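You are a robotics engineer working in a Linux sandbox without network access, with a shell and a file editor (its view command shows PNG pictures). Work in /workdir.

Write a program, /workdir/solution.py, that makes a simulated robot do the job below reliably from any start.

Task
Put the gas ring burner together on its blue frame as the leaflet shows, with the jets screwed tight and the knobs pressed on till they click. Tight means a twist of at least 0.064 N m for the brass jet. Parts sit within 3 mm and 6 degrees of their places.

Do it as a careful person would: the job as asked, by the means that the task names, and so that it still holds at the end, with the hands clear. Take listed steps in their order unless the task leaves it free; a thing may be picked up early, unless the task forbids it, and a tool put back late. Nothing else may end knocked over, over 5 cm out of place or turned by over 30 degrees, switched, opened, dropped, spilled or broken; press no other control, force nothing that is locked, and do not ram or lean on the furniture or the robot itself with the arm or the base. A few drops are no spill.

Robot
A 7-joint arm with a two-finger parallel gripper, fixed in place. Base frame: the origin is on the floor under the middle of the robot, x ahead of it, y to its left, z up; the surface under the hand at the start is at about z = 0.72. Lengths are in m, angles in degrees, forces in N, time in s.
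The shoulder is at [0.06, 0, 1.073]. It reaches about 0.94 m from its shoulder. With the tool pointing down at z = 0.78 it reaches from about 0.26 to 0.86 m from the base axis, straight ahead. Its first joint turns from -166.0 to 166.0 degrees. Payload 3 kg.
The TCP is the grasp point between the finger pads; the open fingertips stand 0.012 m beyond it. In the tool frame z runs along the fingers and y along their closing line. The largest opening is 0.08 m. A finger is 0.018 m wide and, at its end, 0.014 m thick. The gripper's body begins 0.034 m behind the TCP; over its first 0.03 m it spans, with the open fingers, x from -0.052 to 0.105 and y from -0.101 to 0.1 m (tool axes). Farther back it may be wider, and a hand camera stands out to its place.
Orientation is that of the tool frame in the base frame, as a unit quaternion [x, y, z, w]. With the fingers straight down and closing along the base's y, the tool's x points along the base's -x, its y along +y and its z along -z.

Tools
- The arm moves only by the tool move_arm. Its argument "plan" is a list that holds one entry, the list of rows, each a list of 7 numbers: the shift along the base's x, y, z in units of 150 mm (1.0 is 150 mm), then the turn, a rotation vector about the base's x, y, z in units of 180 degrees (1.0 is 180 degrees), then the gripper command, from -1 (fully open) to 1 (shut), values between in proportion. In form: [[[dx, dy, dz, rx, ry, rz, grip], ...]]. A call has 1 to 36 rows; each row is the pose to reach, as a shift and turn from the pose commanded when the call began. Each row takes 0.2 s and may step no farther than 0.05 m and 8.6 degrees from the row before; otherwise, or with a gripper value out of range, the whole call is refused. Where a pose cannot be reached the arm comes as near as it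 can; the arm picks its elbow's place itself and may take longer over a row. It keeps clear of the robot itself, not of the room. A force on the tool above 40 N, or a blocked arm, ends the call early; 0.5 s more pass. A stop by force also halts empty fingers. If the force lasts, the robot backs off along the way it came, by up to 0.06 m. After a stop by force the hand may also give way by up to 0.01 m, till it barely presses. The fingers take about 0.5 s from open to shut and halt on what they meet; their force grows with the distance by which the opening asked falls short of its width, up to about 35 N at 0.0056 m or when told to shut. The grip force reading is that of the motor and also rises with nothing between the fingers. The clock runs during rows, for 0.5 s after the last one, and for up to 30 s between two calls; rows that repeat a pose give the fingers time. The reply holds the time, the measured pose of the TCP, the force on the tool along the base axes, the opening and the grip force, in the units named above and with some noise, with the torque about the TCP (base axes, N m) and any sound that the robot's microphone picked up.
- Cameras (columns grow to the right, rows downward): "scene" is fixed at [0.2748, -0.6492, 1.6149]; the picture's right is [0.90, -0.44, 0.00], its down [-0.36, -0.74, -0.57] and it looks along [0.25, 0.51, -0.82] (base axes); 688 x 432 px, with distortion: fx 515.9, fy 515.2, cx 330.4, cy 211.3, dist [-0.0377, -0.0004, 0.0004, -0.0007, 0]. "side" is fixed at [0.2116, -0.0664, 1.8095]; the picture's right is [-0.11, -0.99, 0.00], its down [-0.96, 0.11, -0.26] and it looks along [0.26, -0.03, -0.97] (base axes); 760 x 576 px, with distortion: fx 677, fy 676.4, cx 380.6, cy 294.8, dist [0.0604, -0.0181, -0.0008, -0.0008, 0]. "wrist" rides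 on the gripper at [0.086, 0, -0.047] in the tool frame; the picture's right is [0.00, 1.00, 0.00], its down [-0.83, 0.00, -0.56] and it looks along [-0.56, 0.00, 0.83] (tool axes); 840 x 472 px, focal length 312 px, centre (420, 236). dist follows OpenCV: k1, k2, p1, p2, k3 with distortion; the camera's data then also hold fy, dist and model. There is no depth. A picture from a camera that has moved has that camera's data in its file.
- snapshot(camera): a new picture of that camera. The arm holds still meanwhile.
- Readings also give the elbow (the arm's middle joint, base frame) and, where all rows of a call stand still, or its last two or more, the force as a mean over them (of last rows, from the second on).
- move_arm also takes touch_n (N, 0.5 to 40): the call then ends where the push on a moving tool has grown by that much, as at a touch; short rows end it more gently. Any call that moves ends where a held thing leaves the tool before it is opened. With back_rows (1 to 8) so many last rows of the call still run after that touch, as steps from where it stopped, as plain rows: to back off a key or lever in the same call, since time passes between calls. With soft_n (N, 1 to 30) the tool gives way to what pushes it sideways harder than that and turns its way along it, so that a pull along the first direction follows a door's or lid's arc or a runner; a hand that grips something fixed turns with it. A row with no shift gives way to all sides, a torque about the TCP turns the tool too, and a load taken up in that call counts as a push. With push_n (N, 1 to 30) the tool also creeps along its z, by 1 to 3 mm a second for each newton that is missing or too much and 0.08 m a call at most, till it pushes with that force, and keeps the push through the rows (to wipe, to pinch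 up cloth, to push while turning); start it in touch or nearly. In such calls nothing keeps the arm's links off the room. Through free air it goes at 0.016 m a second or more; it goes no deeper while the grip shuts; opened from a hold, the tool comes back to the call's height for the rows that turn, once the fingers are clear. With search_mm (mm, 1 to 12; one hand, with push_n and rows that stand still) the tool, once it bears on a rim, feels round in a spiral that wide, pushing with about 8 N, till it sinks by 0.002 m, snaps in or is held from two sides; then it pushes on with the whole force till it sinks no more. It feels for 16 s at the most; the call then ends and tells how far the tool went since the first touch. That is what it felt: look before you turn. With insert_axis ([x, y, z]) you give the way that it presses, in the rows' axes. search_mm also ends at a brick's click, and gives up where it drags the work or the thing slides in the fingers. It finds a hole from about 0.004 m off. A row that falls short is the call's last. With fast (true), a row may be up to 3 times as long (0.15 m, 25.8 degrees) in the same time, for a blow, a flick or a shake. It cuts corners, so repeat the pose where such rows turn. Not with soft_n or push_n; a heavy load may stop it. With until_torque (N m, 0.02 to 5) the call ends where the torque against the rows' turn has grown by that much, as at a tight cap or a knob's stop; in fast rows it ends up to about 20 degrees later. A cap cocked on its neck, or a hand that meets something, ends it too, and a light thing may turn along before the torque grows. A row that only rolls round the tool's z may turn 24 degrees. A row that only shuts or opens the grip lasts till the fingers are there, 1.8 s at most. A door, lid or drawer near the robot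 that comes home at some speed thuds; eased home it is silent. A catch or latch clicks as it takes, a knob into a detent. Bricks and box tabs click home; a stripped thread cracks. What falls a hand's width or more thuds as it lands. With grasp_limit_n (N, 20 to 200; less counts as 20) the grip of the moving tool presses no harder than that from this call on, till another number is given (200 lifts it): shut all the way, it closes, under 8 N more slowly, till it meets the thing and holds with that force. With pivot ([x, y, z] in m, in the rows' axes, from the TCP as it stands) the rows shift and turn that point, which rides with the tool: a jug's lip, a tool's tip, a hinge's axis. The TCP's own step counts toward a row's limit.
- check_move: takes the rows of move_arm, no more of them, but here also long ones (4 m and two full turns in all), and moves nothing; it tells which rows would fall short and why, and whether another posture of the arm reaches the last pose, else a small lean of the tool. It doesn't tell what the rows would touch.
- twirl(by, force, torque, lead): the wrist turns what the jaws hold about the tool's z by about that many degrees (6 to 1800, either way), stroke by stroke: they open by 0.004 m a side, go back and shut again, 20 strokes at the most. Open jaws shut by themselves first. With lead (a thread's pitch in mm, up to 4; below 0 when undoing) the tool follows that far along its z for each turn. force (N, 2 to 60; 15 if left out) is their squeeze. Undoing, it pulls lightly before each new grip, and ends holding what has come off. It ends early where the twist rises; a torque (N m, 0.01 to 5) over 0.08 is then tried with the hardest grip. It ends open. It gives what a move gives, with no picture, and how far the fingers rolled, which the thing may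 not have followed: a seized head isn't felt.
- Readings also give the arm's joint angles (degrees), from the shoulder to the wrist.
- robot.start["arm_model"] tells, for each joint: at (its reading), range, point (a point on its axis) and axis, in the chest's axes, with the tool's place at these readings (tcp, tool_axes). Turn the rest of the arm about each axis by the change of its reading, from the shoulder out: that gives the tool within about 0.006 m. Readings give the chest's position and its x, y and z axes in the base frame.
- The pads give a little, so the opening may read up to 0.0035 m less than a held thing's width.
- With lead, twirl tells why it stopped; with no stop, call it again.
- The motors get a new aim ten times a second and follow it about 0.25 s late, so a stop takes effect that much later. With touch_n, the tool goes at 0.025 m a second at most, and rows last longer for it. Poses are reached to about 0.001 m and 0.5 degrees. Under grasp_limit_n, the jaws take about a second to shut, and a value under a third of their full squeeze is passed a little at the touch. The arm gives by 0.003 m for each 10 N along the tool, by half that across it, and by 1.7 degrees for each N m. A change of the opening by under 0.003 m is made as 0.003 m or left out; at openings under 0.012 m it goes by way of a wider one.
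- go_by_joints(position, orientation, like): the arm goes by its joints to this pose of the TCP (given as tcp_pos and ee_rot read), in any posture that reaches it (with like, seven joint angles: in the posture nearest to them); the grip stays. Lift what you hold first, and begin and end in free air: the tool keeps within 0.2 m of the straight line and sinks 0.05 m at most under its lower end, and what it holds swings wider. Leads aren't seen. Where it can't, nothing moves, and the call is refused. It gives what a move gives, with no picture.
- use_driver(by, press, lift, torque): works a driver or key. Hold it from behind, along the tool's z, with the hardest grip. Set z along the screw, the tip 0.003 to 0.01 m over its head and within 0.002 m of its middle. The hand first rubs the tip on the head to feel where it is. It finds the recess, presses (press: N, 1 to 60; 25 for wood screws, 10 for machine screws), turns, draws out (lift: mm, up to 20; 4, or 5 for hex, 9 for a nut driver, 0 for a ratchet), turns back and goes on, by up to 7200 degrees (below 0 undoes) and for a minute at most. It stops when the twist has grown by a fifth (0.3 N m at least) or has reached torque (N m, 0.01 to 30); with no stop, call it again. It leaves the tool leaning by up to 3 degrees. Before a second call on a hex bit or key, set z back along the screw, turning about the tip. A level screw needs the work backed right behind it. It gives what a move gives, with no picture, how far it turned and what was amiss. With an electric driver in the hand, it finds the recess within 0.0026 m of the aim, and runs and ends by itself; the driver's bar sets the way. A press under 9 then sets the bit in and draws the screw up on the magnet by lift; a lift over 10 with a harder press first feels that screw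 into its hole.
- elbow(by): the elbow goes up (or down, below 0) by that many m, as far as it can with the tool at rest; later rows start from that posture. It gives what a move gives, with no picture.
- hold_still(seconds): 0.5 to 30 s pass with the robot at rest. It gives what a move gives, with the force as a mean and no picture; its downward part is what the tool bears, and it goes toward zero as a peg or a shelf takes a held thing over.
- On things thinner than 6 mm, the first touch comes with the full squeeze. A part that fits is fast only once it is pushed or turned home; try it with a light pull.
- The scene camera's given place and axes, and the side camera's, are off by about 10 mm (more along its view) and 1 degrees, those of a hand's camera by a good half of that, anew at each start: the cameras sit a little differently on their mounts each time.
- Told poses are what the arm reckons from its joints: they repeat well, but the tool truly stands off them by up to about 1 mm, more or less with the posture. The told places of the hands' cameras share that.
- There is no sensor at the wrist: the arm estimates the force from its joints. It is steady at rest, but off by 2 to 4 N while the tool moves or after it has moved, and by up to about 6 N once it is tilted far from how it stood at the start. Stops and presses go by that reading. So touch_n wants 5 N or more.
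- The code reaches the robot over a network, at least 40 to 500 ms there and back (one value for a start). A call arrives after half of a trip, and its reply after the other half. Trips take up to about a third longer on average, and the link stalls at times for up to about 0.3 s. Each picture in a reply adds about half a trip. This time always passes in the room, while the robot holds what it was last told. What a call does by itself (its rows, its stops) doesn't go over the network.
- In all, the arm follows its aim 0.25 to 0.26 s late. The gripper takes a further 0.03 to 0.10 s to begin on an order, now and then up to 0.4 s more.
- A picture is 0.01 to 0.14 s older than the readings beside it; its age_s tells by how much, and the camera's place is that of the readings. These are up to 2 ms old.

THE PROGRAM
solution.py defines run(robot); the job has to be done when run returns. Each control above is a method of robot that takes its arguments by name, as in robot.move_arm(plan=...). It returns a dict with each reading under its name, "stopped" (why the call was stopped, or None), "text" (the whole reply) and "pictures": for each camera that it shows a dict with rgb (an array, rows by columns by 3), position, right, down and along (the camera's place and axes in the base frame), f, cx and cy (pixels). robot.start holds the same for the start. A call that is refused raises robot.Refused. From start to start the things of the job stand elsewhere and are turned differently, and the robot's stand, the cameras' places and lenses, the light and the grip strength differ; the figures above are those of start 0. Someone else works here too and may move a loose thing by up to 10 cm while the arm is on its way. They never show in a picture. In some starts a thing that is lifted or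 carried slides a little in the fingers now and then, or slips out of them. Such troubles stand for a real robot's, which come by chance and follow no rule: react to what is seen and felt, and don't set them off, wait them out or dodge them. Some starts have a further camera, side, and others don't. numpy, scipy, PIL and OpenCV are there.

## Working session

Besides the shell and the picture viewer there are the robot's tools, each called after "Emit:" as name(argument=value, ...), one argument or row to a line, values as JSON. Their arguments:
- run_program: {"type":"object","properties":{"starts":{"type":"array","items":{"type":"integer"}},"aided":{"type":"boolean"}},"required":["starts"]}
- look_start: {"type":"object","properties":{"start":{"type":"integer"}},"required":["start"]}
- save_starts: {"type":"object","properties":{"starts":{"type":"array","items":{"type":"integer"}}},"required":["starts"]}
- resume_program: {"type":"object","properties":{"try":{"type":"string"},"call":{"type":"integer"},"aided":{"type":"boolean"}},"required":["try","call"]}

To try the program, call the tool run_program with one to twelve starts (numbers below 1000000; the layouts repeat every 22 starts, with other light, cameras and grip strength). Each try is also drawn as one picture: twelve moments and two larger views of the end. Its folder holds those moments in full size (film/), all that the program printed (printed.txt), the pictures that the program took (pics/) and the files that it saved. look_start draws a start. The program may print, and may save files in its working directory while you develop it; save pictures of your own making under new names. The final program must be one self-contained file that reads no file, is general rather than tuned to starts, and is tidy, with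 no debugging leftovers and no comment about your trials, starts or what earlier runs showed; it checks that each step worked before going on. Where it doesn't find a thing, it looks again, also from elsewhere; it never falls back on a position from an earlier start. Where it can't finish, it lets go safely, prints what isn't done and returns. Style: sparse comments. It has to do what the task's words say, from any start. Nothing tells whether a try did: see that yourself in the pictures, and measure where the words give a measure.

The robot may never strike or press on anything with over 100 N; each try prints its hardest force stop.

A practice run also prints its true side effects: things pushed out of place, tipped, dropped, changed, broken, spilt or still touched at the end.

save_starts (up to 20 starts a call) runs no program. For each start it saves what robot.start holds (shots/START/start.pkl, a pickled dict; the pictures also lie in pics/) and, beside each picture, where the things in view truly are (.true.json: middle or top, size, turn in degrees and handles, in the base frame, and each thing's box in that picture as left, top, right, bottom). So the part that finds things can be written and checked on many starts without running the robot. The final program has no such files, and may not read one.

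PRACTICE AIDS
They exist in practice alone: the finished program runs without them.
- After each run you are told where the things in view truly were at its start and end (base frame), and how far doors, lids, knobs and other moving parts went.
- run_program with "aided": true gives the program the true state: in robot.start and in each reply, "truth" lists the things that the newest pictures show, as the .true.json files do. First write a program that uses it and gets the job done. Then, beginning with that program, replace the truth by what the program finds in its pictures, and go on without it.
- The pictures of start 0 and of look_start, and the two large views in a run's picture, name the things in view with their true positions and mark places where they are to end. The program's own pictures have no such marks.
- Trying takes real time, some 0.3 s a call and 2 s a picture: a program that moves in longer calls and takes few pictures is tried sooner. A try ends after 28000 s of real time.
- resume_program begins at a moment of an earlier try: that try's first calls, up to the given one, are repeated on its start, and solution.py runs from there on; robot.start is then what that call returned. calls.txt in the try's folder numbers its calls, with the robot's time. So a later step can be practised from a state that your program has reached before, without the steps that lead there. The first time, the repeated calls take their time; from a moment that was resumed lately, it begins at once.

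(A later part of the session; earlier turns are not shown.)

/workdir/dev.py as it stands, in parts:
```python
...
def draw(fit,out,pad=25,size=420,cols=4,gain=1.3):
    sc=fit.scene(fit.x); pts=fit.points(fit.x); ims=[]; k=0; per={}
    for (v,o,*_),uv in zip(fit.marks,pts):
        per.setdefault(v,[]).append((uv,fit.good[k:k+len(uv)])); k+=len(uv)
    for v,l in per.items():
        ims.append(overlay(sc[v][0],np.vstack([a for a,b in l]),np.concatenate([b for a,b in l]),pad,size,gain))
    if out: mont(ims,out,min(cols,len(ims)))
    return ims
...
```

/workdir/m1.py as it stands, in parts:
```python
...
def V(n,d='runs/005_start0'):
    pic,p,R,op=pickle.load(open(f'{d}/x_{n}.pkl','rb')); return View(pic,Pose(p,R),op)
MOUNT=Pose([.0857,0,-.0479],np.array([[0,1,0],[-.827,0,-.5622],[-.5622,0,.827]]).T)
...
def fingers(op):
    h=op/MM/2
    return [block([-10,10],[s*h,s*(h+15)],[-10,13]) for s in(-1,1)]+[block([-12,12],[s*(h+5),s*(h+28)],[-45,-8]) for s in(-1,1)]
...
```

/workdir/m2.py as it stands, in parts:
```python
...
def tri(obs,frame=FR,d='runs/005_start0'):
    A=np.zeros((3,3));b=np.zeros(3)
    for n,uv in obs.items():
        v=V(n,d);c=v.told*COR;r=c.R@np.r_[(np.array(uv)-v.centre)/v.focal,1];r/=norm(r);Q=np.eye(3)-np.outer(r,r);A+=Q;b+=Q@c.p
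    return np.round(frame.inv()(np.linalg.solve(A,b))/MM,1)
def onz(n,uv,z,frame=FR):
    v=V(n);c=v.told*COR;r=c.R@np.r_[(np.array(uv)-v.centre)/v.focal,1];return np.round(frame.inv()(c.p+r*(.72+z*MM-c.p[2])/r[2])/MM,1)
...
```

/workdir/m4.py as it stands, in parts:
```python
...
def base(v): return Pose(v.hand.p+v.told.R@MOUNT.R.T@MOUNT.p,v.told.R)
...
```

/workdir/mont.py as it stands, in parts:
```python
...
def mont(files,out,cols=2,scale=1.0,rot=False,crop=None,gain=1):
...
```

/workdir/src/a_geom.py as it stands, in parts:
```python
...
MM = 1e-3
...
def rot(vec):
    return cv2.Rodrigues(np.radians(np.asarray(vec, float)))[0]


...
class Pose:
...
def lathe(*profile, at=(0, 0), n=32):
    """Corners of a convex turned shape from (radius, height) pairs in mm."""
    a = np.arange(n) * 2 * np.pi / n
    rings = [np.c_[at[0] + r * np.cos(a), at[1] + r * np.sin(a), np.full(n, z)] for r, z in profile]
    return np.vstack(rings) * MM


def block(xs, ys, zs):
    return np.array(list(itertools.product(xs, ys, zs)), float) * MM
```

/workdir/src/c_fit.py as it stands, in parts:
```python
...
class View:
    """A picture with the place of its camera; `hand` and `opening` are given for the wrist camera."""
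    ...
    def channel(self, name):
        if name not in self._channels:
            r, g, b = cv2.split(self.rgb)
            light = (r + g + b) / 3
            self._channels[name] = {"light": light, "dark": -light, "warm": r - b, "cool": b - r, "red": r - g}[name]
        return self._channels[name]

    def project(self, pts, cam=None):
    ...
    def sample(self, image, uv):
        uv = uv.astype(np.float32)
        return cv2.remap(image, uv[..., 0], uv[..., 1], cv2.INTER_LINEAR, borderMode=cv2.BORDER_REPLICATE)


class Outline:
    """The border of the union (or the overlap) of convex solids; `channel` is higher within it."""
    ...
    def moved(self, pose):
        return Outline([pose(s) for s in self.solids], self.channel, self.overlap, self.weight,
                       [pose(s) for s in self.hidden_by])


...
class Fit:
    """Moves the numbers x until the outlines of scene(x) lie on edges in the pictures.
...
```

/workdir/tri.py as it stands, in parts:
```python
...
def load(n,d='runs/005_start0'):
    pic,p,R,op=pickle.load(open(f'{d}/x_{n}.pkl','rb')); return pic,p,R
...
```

View /workdir/v/a.png

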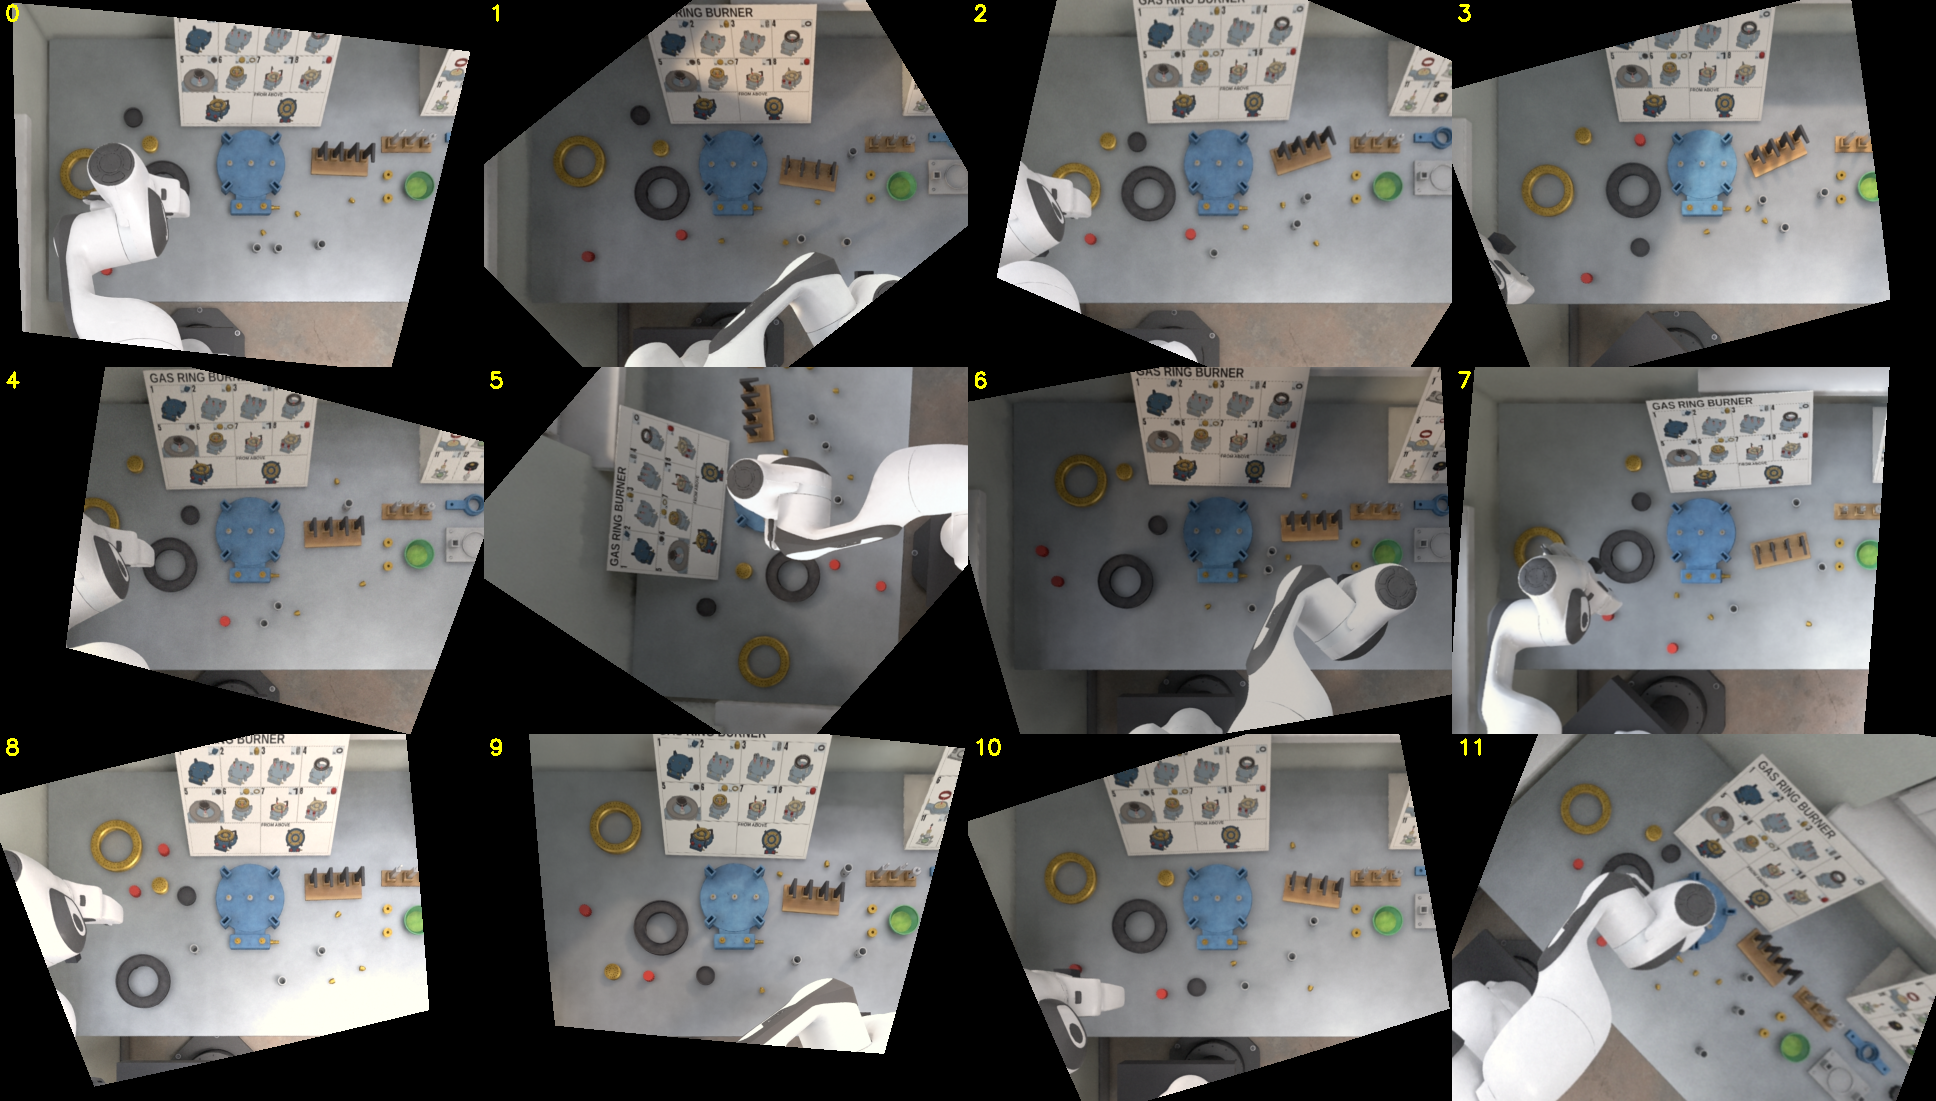

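View /workdir/v/b.png

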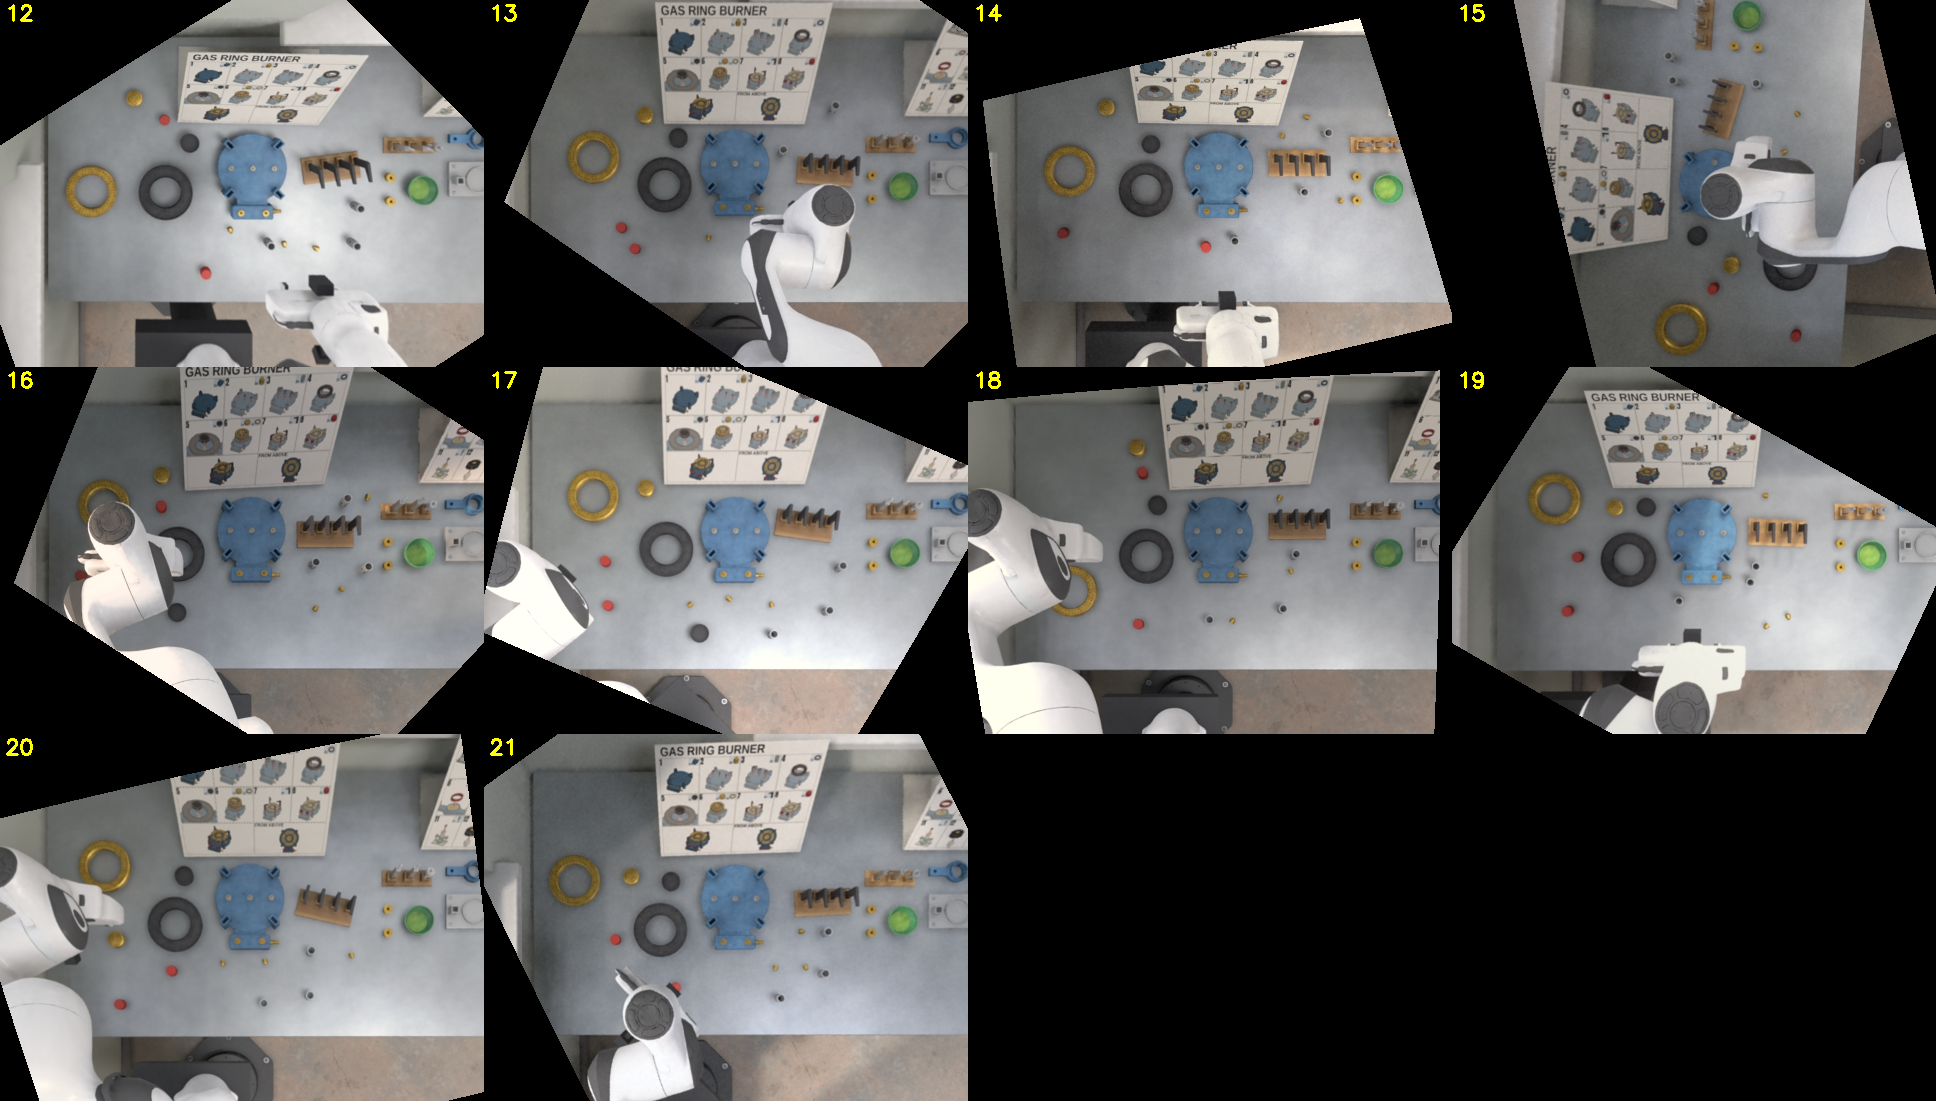

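```bash
cd /workdir && cat > f2.py <<'E'
from m1 import *
import time
def pad_outline(opening):
    h=opening/MM/2
    side=np.array([[8.83,s*(h+9.34),9.14] for s in(-1,1)]+[[9.09,s*(h+9.36),-6.33] for s in(-1,1)])*MM
    rear=np.array([[-7.65,s*(h+7.93),-6.33] for s in(-1,1)]+[[9.09,s*(h+7.99),-6.33] for s in(-1,1)])*MM
    return Outline([side,rear],'dark',hidden_by=[block([-14,14],[1-h,h-1],[-10,16]),block([8.8],[-60,60],[-5.4,-5.6])])
def coarse(v):
    h=v.opening/MM/2
    dark=np.vstack([block([9],[s*(h+2),s*(h+5),s*(h+8)],[-4,0,4,8]) for s in(-1,1)]+[block([-6,0,6],[s*(h+3),s*(h+6.5)],[-6.3]) for s in(-1,1)])
    light=np.vstack([block([9.2],[s*(h+10.5),s*(h+12.5)],[-4,0,4]) for s in(-1,1)]+[block([-6,0,6],[s*(h+9.5)],[-8.5]) for s in(-1,1)])
    a=np.arange(-24,25,1.5); G=block(a,a[6:-6],a)
    L=np.log(v.channel('light')+.03)
    def val(P): 
        uv=v.project(P[None]-G[:,None],MOUNT); return v.sample(L,uv)
    s=val(light).mean(1)-val(dark).mean(1)-val(dark).std(1)
    i=s.argmax(); return MOUNT.R.T@G[i],s[i]
ims=[]
for n in range(40):
    d=pickle.load(open(f'shots/{n}/start.pkl','rb'));v=View(d['pictures']['wrist'],None,d['opening'])
    t=time.time();c,s=coarse(v)
    f=Fit(lambda x:[(v,MOUNT*Pose(x[:3],rot(x[3:])),[pad_outline(v.opening)],[])],[*c,0,0,0],[.01]*3+[.7]*3,(5,3,2,2))
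    tr=json.load(open(glob.glob(f'shots/{n}/pics/*scene*.true.json')[0]))['things']
    print(n,c*1e3,round(s,2),np.round(f.x[:3]*1e3,1),np.round(f.x[3:],2),round(f.share,2),round(f.error,2),round(time.time()-t,2),min(q['foot_top_z'][0] for q in tr),d['chest position'],d['pictures']['wrist']['f'],d['pictures']['wrist']['rgb'].shape, 'dist' in d['pictures']['wrist'])
    ims+=draw(f,None,size=480,pad=40)
mont(ims,'v/a.png',4)
E
python f2.py
```

```text
0 [ 0.      1.2894 -4.5648] 0.85 [ 0.3  1.7 -3.7] [-0.08 -0.46 -0.62] 0.99 0.19 0.15 0.72 [-0.0001, 0.0001, 1.0728] 312.4 (472, 840, 3) False
1 [-1.5    -3.6726 -7.938 ] 0.9 [-2.1 -3.8 -8.4] [-0.04  0.13 -0.04] 1.0 0.33 0.11 0.72 [0.0, -0.0, 1.073] 312.4 (472, 840, 3) False
2 [-1.5     4.2165 -6.2025] 1.0 [-1.5  3.9 -7.1] [0.11 0.15 0.47] 1.0 0.2 0.11 0.72 [-0.0, 0.0001, 1.073] 312.4 (472, 840, 3) False
3 [0.     7.443  5.0598] 0.93 [-0.5  7.1  4.9] [-0.14  0.11  0.37] 0.95 0.29 0.1 0.72 [0.0001, -0.0, 1.073] 312.4 (472, 840, 3) False
4 [ 0.     -3.6726 -7.938 ] 0.96 [ 0.9 -2.8 -7.1] [0.29 0.15 0.44] 0.99 0.39 0.1 0.72 [-0.0001, 0.0, 1.073] 312.4 (472, 840, 3) False
5 [-1.5    -0.495   8.7324] 0.92 [-2.1 -1.   9.4] [-0.06  0.09 -0.36] 0.92 0.34 0.1 0.72 [0.0001, -0.0001, 1.073] 312.4 (472, 840, 3) False
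6 [ 0.     -0.4461  3.3243] 0.92 [-0.  -0.4  4.1] [-0.09 -0.01 -0.18] 0.99 0.38 0.1 0.72 [-0.0, -0.0001, 1.0729] 312.4 (472, 840, 3) False
7 [ 4.5    -2.2305 16.6215] 0.91 [ 4.4 -2.7 15.5] [-0.12  0.17  0.09] 0.85 0.33 0.11 0.72 [0.0001, -0.0001, 1.073] 312.4 (472, 840, 3) False
8 [ 7.5     0.0489 -5.4081] 0.99 [ 7.5  0.5 -5.4] [ 0.09  0.14 -0.05] 0.99 0.18 0.11 0.72 [-0.0001, -0.0, 1.073] 312.4 (472, 840, 3) False
9 [-1.5     7.0458  2.976 ] 0.81 [-2.1  6.9  3.6] [-0.23  0.16  0.43] 0.93 0.28 0.11 0.72 [0.0002, 0.0, 1.0729] 312.4 (472, 840, 3) False
10 [ 3.      0.8433 -1.2405] 0.89 [ 2.9  0.6 -1. ] [ 0.16 -0.38 -0.22] 1.0 0.27 0.1 0.72 [0.0001, -0.0, 1.0731] 312.4 (472, 840, 3) False
11 [ 0.     -1.6377 -2.9271] 0.94 [ 0.4 -0.8 -2. ] [0.34 0.1  0.36] 1.0 0.32 0.1 0.72 [-0.0001, 0.0001, 1.0731] 312.4 (472, 840, 3) False
12 [6.     1.6377 2.9271] 0.89 [5.5 2.4 3.7] [0.32 0.08 0.13] 1.0 0.39 0.11 0.72 [-0.0001, -0.0001, 1.073] 312.4 (472, 840, 3) False
13 [ 1.5     4.1676 -0.7944] 0.93 [ 1.8  4.8 -0. ] [0.13 0.05 0.46] 0.96 0.29 0.1 0.72 [-0.0, -0.0002, 1.0731] 312.4 (472, 840, 3) False
14 [ 3.     -1.6866  2.481 ] 0.99 [ 3.8 -1.4  3.5] [-0.04  0.01  0.35] 0.97 0.39 0.11 0.72 [-0.0001, 0.0, 1.0729] 312.4 (472, 840, 3) False
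15 [ 7.5    -4.1187 -4.6137] 0.92 [ 7.5 -3.9 -5. ] [ 0.13 -0.11 -0.23] 0.99 0.32 0.11 0.72 [0.0, -0.0, 1.0732] 312.4 (472, 840, 3) False
16 [-3.      3.3243  0.4461] 0.93 [-3.4  2.9  0.3] [ 0.08  0.08 -0.32] 0.99 0.35 0.11 0.72 [-0.0001, 0.0, 1.073] 312.4 (472, 840, 3) False
17 [-9.     -7.1436  7.8402] 1.02 [-9.2 -6.3  7.6] [ 0.15 -0.02 -0.22] 0.92 0.37 0.11 0.72 [-0.0002, -0.0, 1.0729] 312.4 (472, 840, 3) False
18 [1.5    4.5648 1.2894] 0.94 [1.5 5.4 0.9] [0.19 0.38 0.09] 0.99 0.21 0.11 0.72 [0.0, 0.0001, 1.0731] 312.4 (472, 840, 3) False
19 [-4.5    -2.8293 -9.1785] 0.76 [-5.5 -1.8 -9.5] [ 0.23  0.17 -0.02] 0.95 0.32 0.11 0.72 [0.0001, -0.0001, 1.0729] 312.4 (472, 840, 3) False
20 [0. 0. 0.] 0.98 [-0.2 -0.2 -1. ] [0.18 0.32 0.3 ] 0.96 0.29 0.11 0.72 [-0.0001, 0.0001, 1.0731] 312.4 (472, 840, 3) False
21 [-3.     -1.3872 15.381 ] 0.97 [-3.3 -1.6 15.2] [ 0.15  0.19 -0.13] 0.81 0.3 0.1 0.72 [0.0001, 0.0, 1.0729] 312.4 (472, 840, 3) False
22 [ 1.5     7.3941 10.4679] 0.88 [1.6 6.9 9.6] [0.04 0.35 0.24] 0.96 0.32 0.1 0.72 [0.0, 0.0001, 1.0732] 312.4 (472, 840, 3) False
23 [ 1.5    -5.3592 -5.457 ] 0.89 [ 1.  -5.2 -6.1] [ 0.06  0.17 -0.23] 0.9 0.28 0.11 0.72 [0.0001, 0.0002, 1.073] 312.4 (472, 840, 3) False
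24 [ 3.     -0.3483 -7.4919] 1.0 [ 2.7 -0.2 -6.6] [0.04 0.16 0.24] 1.0 0.32 0.1 0.72 [0.0, -0.0001, 1.073] 312.4 (472, 840, 3) False
25 [-1.5  0.   0. ] 1.04 [-1.7  0.4  0.6] [0.07 0.14 0.18] 0.97 0.33 0.11 0.72 [0.0002, -0.0001, 1.0731] 312.4 (472, 840, 3) False
26 [1.5    1.1916 6.2514] 0.74 [1.7 0.6 6.7] [-0.08  0.08  0.24] 0.93 0.32 0.1 0.72 [0.0, -0.0001, 1.073] 312.4 (472, 840, 3) False
27 [0.     2.8782 3.7704] 0.86 [0.2 2.7 3.9] [ 0.3   0.17 -0.15] 0.99 0.28 0.11 0.72 [-0.0001, 0.0, 1.0729] 312.4 (472, 840, 3) False
28 [-9.     -2.9271  1.6377] 0.85 [-9.7 -3.3  1.9] [-0.    0.61  0.71] 0.92 0.28 0.1 0.72 [0.0001, 0.0, 1.073] 312.4 (472, 840, 3) False
29 [ 4.5    -3.8193  8.2863] 0.99 [ 3.4 -3.3  9.4] [ 0.18 -0.1  -0.48] 0.89 0.39 0.1 0.72 [-0.0, -0.0, 1.073] 312.4 (472, 840, 3) False
30 [-3.     -5.3592 -5.457 ] 0.85 [-3.9 -5.5 -5.2] [0.15 0.28 0.23] 0.95 0.28 0.11 0.72 [-0.0002, 0.0001, 1.0731] 312.4 (472, 840, 3) False
31 [-6.      0.3483  7.4919] 0.88 [-6.1  0.5  7.7] [0.07 0.46 0.63] 0.97 0.4 0.1 0.72 [-0.0002, 0.0, 1.073] 312.4 (472, 840, 3) False
32 [ 1.5    -3.3732  4.962 ] 0.92 [ 1.1 -2.8  5.3] [ 0.03 -0.01 -0.05] 0.97 0.35 0.11 0.72 [-0.0, -0.0001, 1.0731] 312.4 (472, 840, 3) False
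33 [ 7.5    -1.2405 -0.8433] 1.0 [ 7.1 -1.4  0.2] [0.02 0.09 0.42] 1.0 0.4 0.11 0.72 [-0.0001, -0.0, 1.073] 312.4 (472, 840, 3) False
34 [3.     6.6486 0.8922] 1.01 [2.8 6.9 1.3] [ 0.2   0.   -0.04] 1.0 0.26 0.11 0.72 [-0.0, -0.0001, 1.073] 312.4 (472, 840, 3) False
35 [-4.5    -7.938   3.6726] 0.91 [-4.4 -7.3  4.7] [ 0.15 -0.33 -0.52] 0.89 0.37 0.1 0.72 [-0.0001, 0.0002, 1.0728] 312.4 (472, 840, 3) False
36 [-1.5    -5.8053 -2.1327] 0.78 [-2.3 -5.  -2.1] [ 0.23  0.12 -0.11] 0.95 0.36 0.11 0.72 [0.0, 0.0, 1.0729] 312.4 (472, 840, 3) False
37 [-6.      1.5888  8.3352] 0.83 [-6.3  1.3  9.5] [-0.3   0.51  0.44] 1.0 0.37 0.1 0.72 [0.0001, -0.0001, 1.0729] 312.4 (472, 840, 3) False
38 [ 3.     -4.5159 -6.6975] 0.92 [ 2.2 -5.1 -6.7] [-0.1   0.25  0.12] 1.0 0.26 0.11 0.72 [0.0001, -0.0001, 1.0731] 312.4 (472, 840, 3) False
39 [-6.      0.3483  7.4919] 0.9 [-5.5 -0.1  7.9] [-0.03  0.45  0.36] 0.96 0.35 0.11 0.72 [0.0, 0.0001, 1.0731] 312.4 (472, 840, 3) False
```

View /workdir/v/a.png

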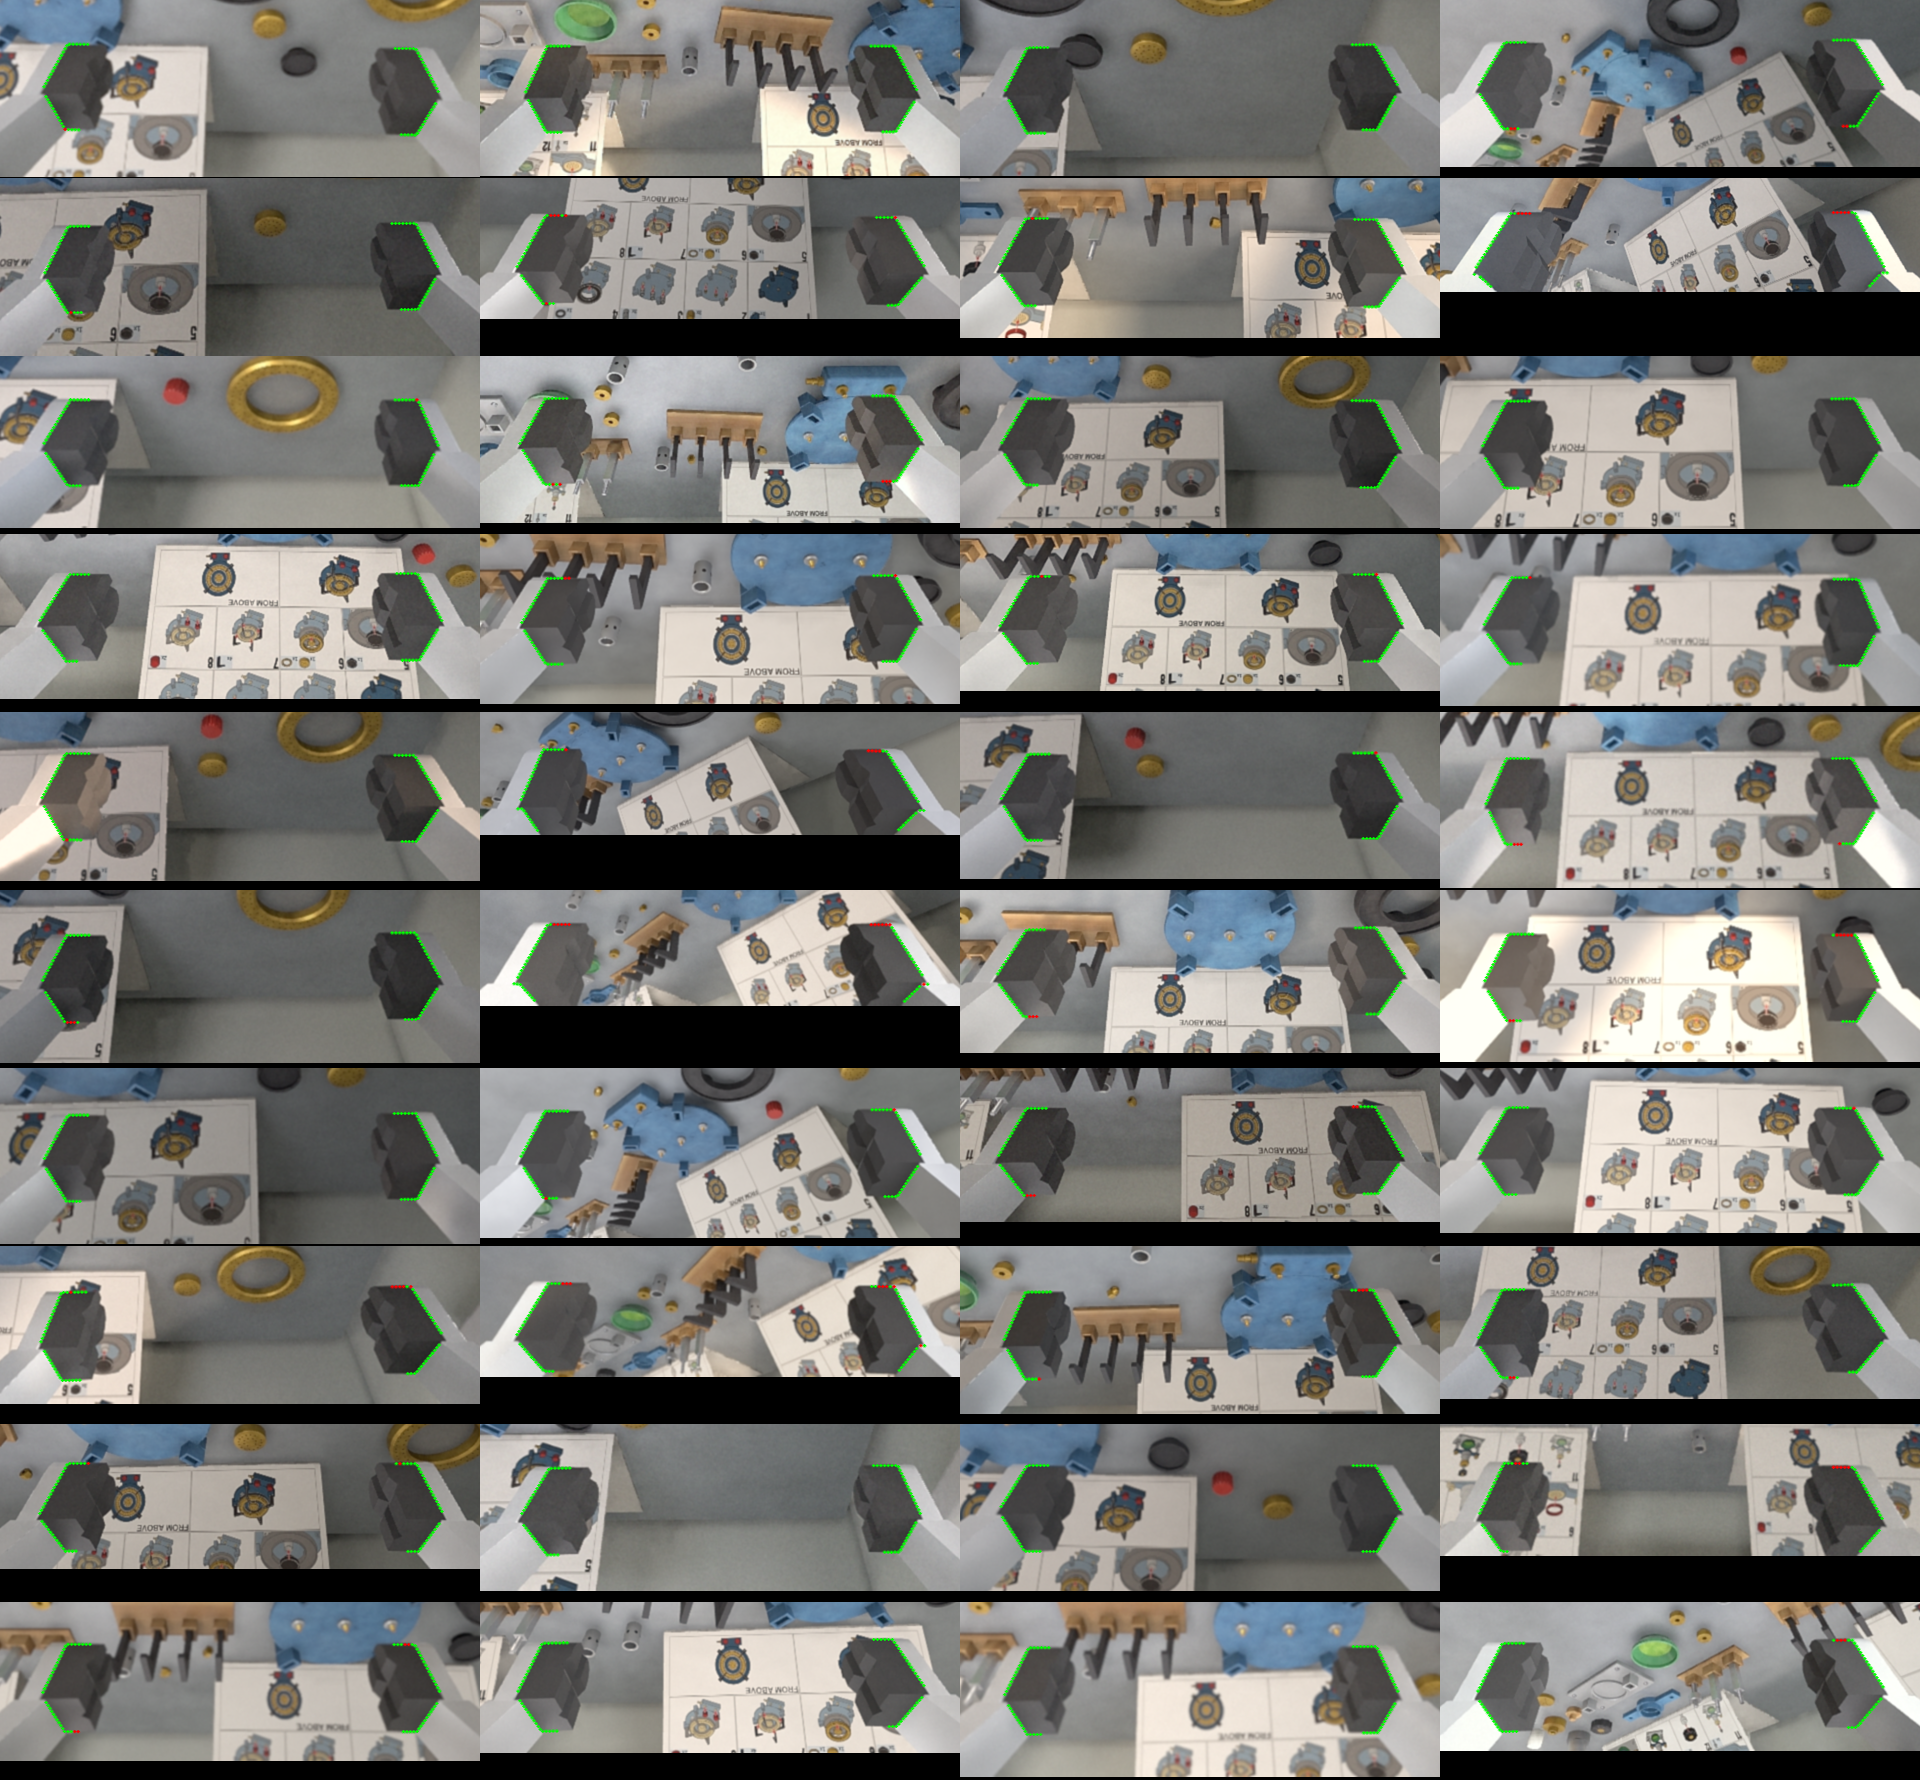

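```bash
cd /workdir && python mont.py runs/005_start0/x_jet1.png runs/005_start0/x_rack0.png runs/005_start0/x_room21.png runs/005_start0/x_room20.png runs/005_start0/x_room11.png runs/005_start0/x_rack2.png -c 2 -o v/m.png; cat m2.py | head -30
```

```text
from m1 import *
COR=Pose([0.0003,0.002,-0.004],rot([-0.0703,-0.5041,-0.5087])); FR=Pose([.65,-.1813,.72],rz(-.08))
def tri(obs,frame=FR,d='runs/005_start0'):
    A=np.zeros((3,3));b=np.zeros(3)
    for n,uv in obs.items():
        v=V(n,d);c=v.told*COR;r=c.R@np.r_[(np.array(uv)-v.centre)/v.focal,1];r/=norm(r);Q=np.eye(3)-np.outer(r,r);A+=Q;b+=Q@c.p
    return np.round(frame.inv()(np.linalg.solve(A,b))/MM,1)
def onz(n,uv,z,frame=FR):
    v=V(n);c=v.told*COR;r=c.R@np.r_[(np.array(uv)-v.centre)/v.focal,1];return np.round(frame.inv()(c.p+r*(.72+z*MM-c.p[2])/r[2])/MM,1)
if __name__=='__main__':
  print('sock',tri({'F02':(483,195),'F03':(421,183),'F04':(366,206),'F05':(368,183),'F07':(400,214)}))
  print('corner',tri({'F02':(519,193),'F03':(440,152),'F04':(355,179)}))
  for uv in [(519,193),(504,166),(446,200),(466,225)]: print(onz('F02',uv,55))
  print('plate',onz('F01',(500,270),22),onz('F01',(231,270),22),onz('F01',(364,143),22))
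  print('block',onz('F01',(261,62),31),onz('F01',(451,62),31),onz('F01',(268,130),31),onz('F01',(226,97),15))
  R=lambda u,v:(839-u,471-v)
  print('table FL',onz('room00',R(198,346),0),'corner',onz('room00',R(597,267),0),onz('room10',R(401,245),0),'front',onz('room00',R(148,470),0))
  print('sill',tri({'room00':R(486,194),'room01':R(374,212),'room10':R(308,196),'room11':R(161,243)}),tri({'room00':R(486,209),'room01':R(374,228),'room10':R(308,212),'room11':R(163,263)}))
  print('leaf TL',tri({'room10':R(580,173),'room11':R(486,217),'room01':R(699,260),'room20':R(281,142),'room21':R(222,211)}))
  print('leaf BL',tri({'room10':R(539,353),'room11':R(421,441),'room20':R(326,314)}))
  print('leaf TR',tri({'room20':R(479,132),'room21':R(489,175)}),'BR',tri({'room20':R(518,253),'room21':R(547,336),'rack0':R(266,282)}))
  print('leaf2 BL',tri({'room20':R(598,221),'room21':R(628,276),'rack0':R(310,68)}),'TL',tri({'room20':R(556,137),'room21':R(579,156)}))
  print('rack',[onz('rack0',R(*uv),6) for uv in[(352,318),(467,322),(461,154)]])
  print('sup',tri({'rack0':R(361,222),'rack1':R(358,196)}),tri({'rack0':R(472,225),'rack1':R(440,230)}))
  print('rack2',[onz('rack0',R(*uv),6) for uv in[(346,126),(385,126)]],'bowl',onz('rack0',R(481,60),25),'nuts',onz('rack0',R(521,112),10),onz('rack0',R(456,108),10))
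```

View /workdir/v/m.png

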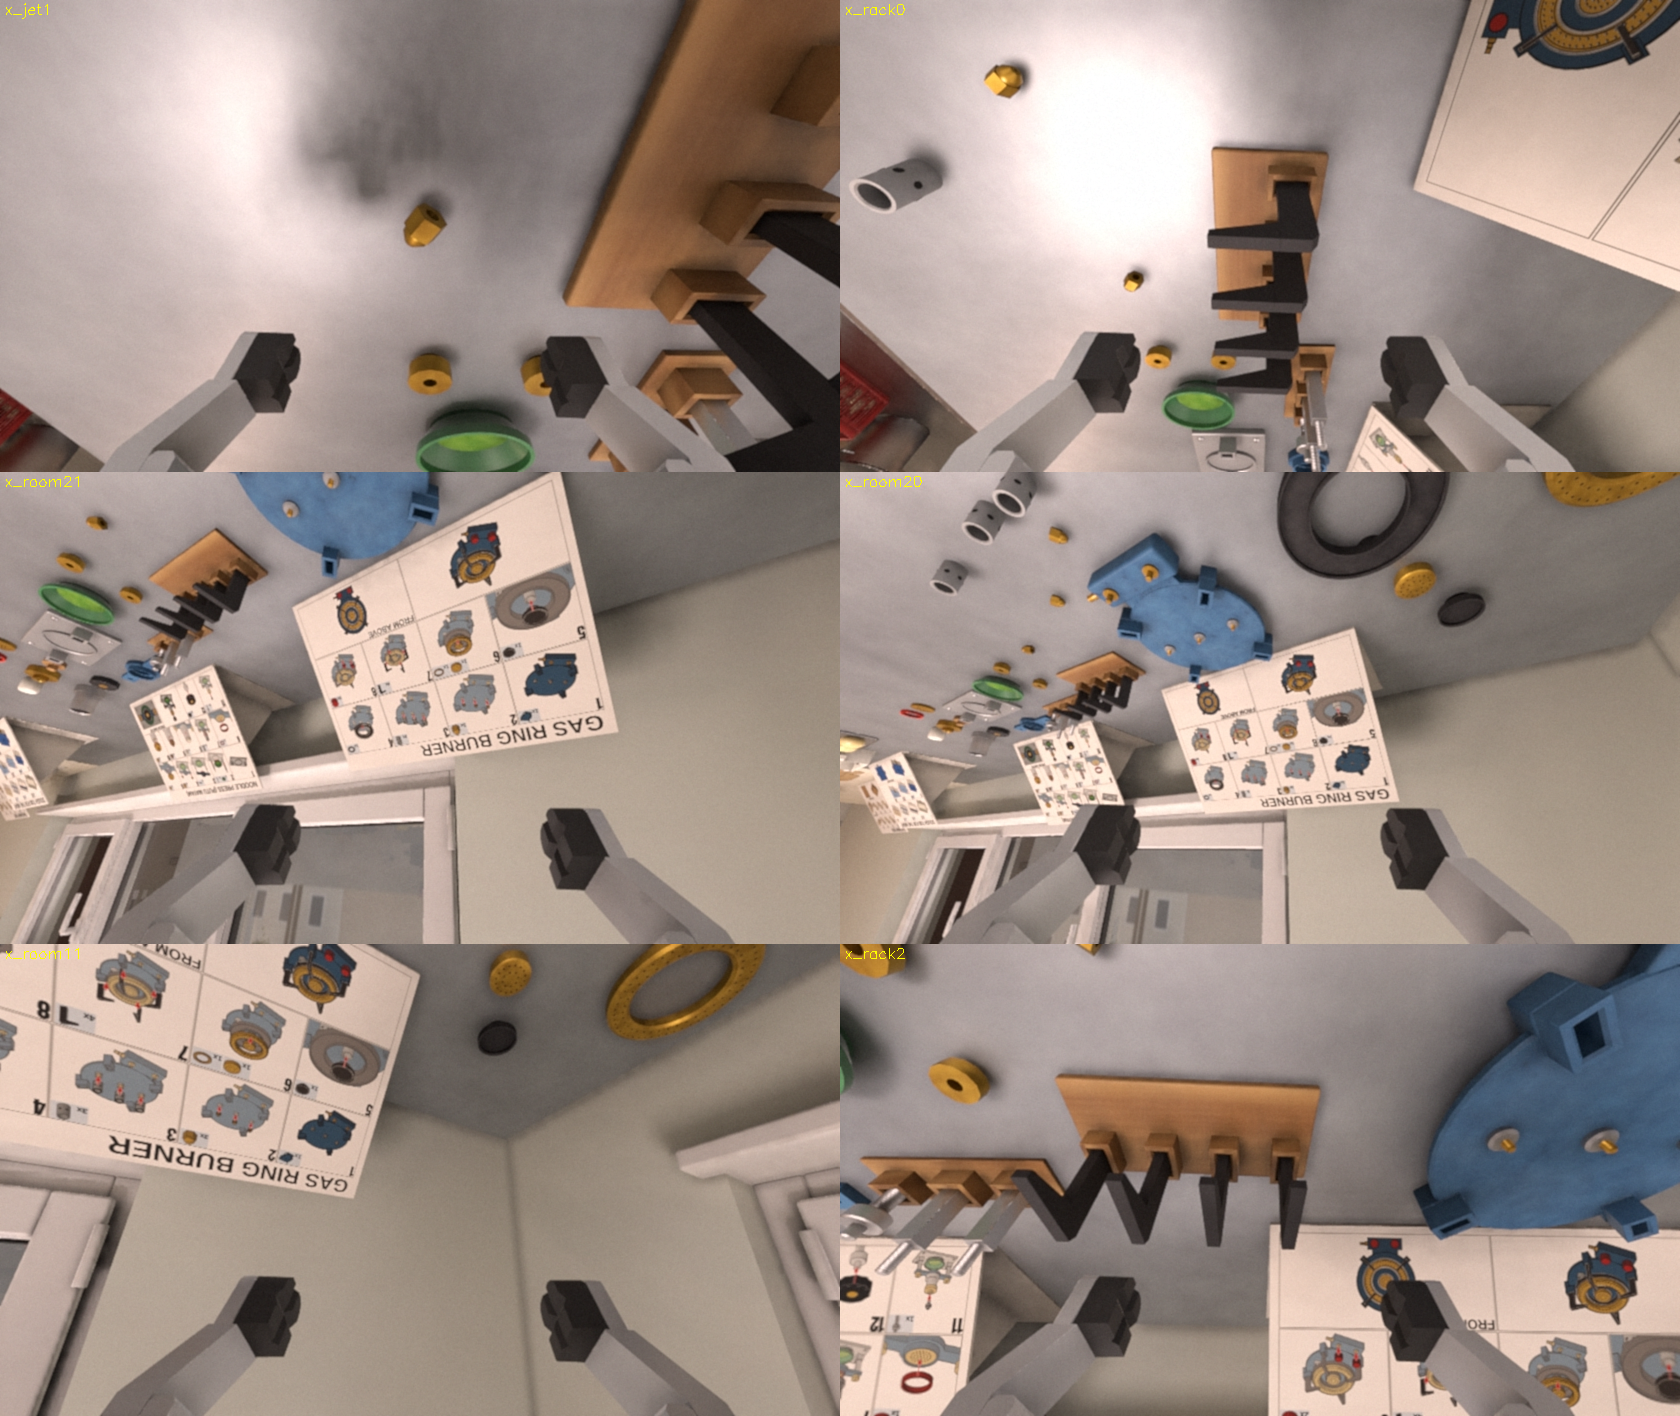

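```bash
cd /workdir && cat > f3.py <<'E'
from m2 import *
from m4 import base
COR=Pose([0.000376,0.001566,-0.003845],rot([-0.0879,-0.5118,-0.561]))
FR=Pose([.6497,-.1809,.72],rz(-.05))
def fit(name,vs,D,build,P0,sp=4,re=(10,8,6,4,3,2,2)):
    def scene(x):
        d=dict(zip(D,x)); O=[o.moved(P0) for o in build(d)]
        return [(v,base(v)*COR,O,[v.hand(s) for s in fingers(v.opening)]) for v in vs]
    f=Fit(scene,list(D.values()),[sp]*len(D),re)
    sd=np.sqrt(np.diag(f.cov))
    print(name,' '.join(f'{k}={a:.2f}({b:.2f})' for k,a,b in zip(D,f.x,sd)),round(f.share,2),round(f.error,2))
    return draw(f,None,pad=12)
if __name__=='__main__':
  RK=Pose([.6585,-.4483,.72],rz(-2.1))
  print([onz('rack0',uv,8,RK) for uv in [(373,149),(488,153),(378,316)]],[onz('rack2',uv,8,RK) for uv in [(217,133),(480,143),(464,232)]])
  print('pins',tri({'rack2':(118,329),'rack0':(462,463)}),tri({'rack2':(118,329),'rack0':(482,455)}),tri({'rack2':(118,329),'rack1':(296,408)}))
  ims=fit('rack',[V(f'rack{i}') for i in range(4)]+[V('jet0'),V('jet1')],dict(x0=-38,x1=38,y0=-88,y1=88,z=8,a=4,b=32,w=8,h=28),lambda d:[Outline([block([d['x0'],d['x1']],[d['y0'],d['y1']],[0,d['z']])]+[block([d['a'],d['b']],[y-d['w'],y+d['w']],[8,d['h']]) for y in(-65.5,-21.8,21.8,65.5)],'warm')],RK)
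  ims+=fit('leaf',[V(n) for n in('room10','room11','room20','room21','rack0','rack2','F01','F05')],dict(x0=120,x1=310,z0=2,z1=240,y0=-210,y1=210,yaw=0),lambda d:[Outline([np.array([[x,y,z] for x,z in((d['x0'],d['z0']),(d['x1'],d['z1'])) for y in(d['y0'],d['y1'])])@rz(d['yaw']).T*MM],'light')],FR,8)
  ims+=fit('nut',[V(n) for n in('jet0','jet1','rack0','rack2')],dict(x=-101,y=-415,x2=-31,y2=-420,r=13,h=10),lambda d:[Outline([lathe((d['r'],0),(d['r'],d['h']),at=a)],'warm') for a in((d['x'],d['y']),(d['x2'],d['y2']))],FR)
  ims+=fit('frame',[V(f'F{i:02d}') for i in range(16)],dict(r=100.5,z0=12,z1=22,a=-148,b=-108,w=58,h0=2,h=31,n=42,nz=20),lambda d:[Outline([lathe((d['r'],d['z0']),(d['r'],d['z1']),n=64),block([d['a'],d['b']],[-d['w'],d['w']],[d['h0'],d['h']]),block([-110,-80],[-d['n'],d['n']],[d['z0'],d['nz']])]+[block([84.6,115.4],[-9.4,9.4],[d['z0'],43])@rz(a).T for a in (45,135,225,315)],'cool')],FR)[:6]
  mont(ims,'v/a.png',5)
E
python f3.py
```

```text
[array([-34.8,  83.3,   8. ]), array([42.5, 84. ,  8. ]), array([-37.3, -81.5,   8. ])] [array([-37.5, -83.1,   8. ]), array([-38.1,  83.1,   8. ]), array([40.3, 83.6,  8. ])]
pins [  43.  -395.4  107.2] [  63.5 -417.    94.7] [  36.9 -387.4  109.3]
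rack x0=-36.25(0.05) x1=41.86(0.14) y0=-85.31(0.14) y1=83.04(0.09) z=7.65(0.14) a=0.66(0.32) b=31.26(0.19) w=9.60(0.10) h=25.44(0.13) 0.71 0.57
leaf x0=118.94(0.35) x1=304.05(0.80) z0=5.35(0.36) z1=242.51(0.23) y0=-211.34(0.32) y1=209.91(0.26) yaw=-0.08(0.06) 0.93 0.29
nut x=-98.80(0.11) y=-414.75(0.20) x2=-28.57(0.18) y2=-414.39(0.21) r=12.39(0.09) h=12.63(0.21) 0.58 0.56
frame r=101.74(0.04) z0=18.15(0.15) z1=20.40(0.06) a=-149.27(0.04) b=-108.96(0.07) w=59.35(0.05) h0=2.82(0.13) h=27.61(0.08) n=44.76(0.07) nz=20.08(0.18) 0.83 0.49
```

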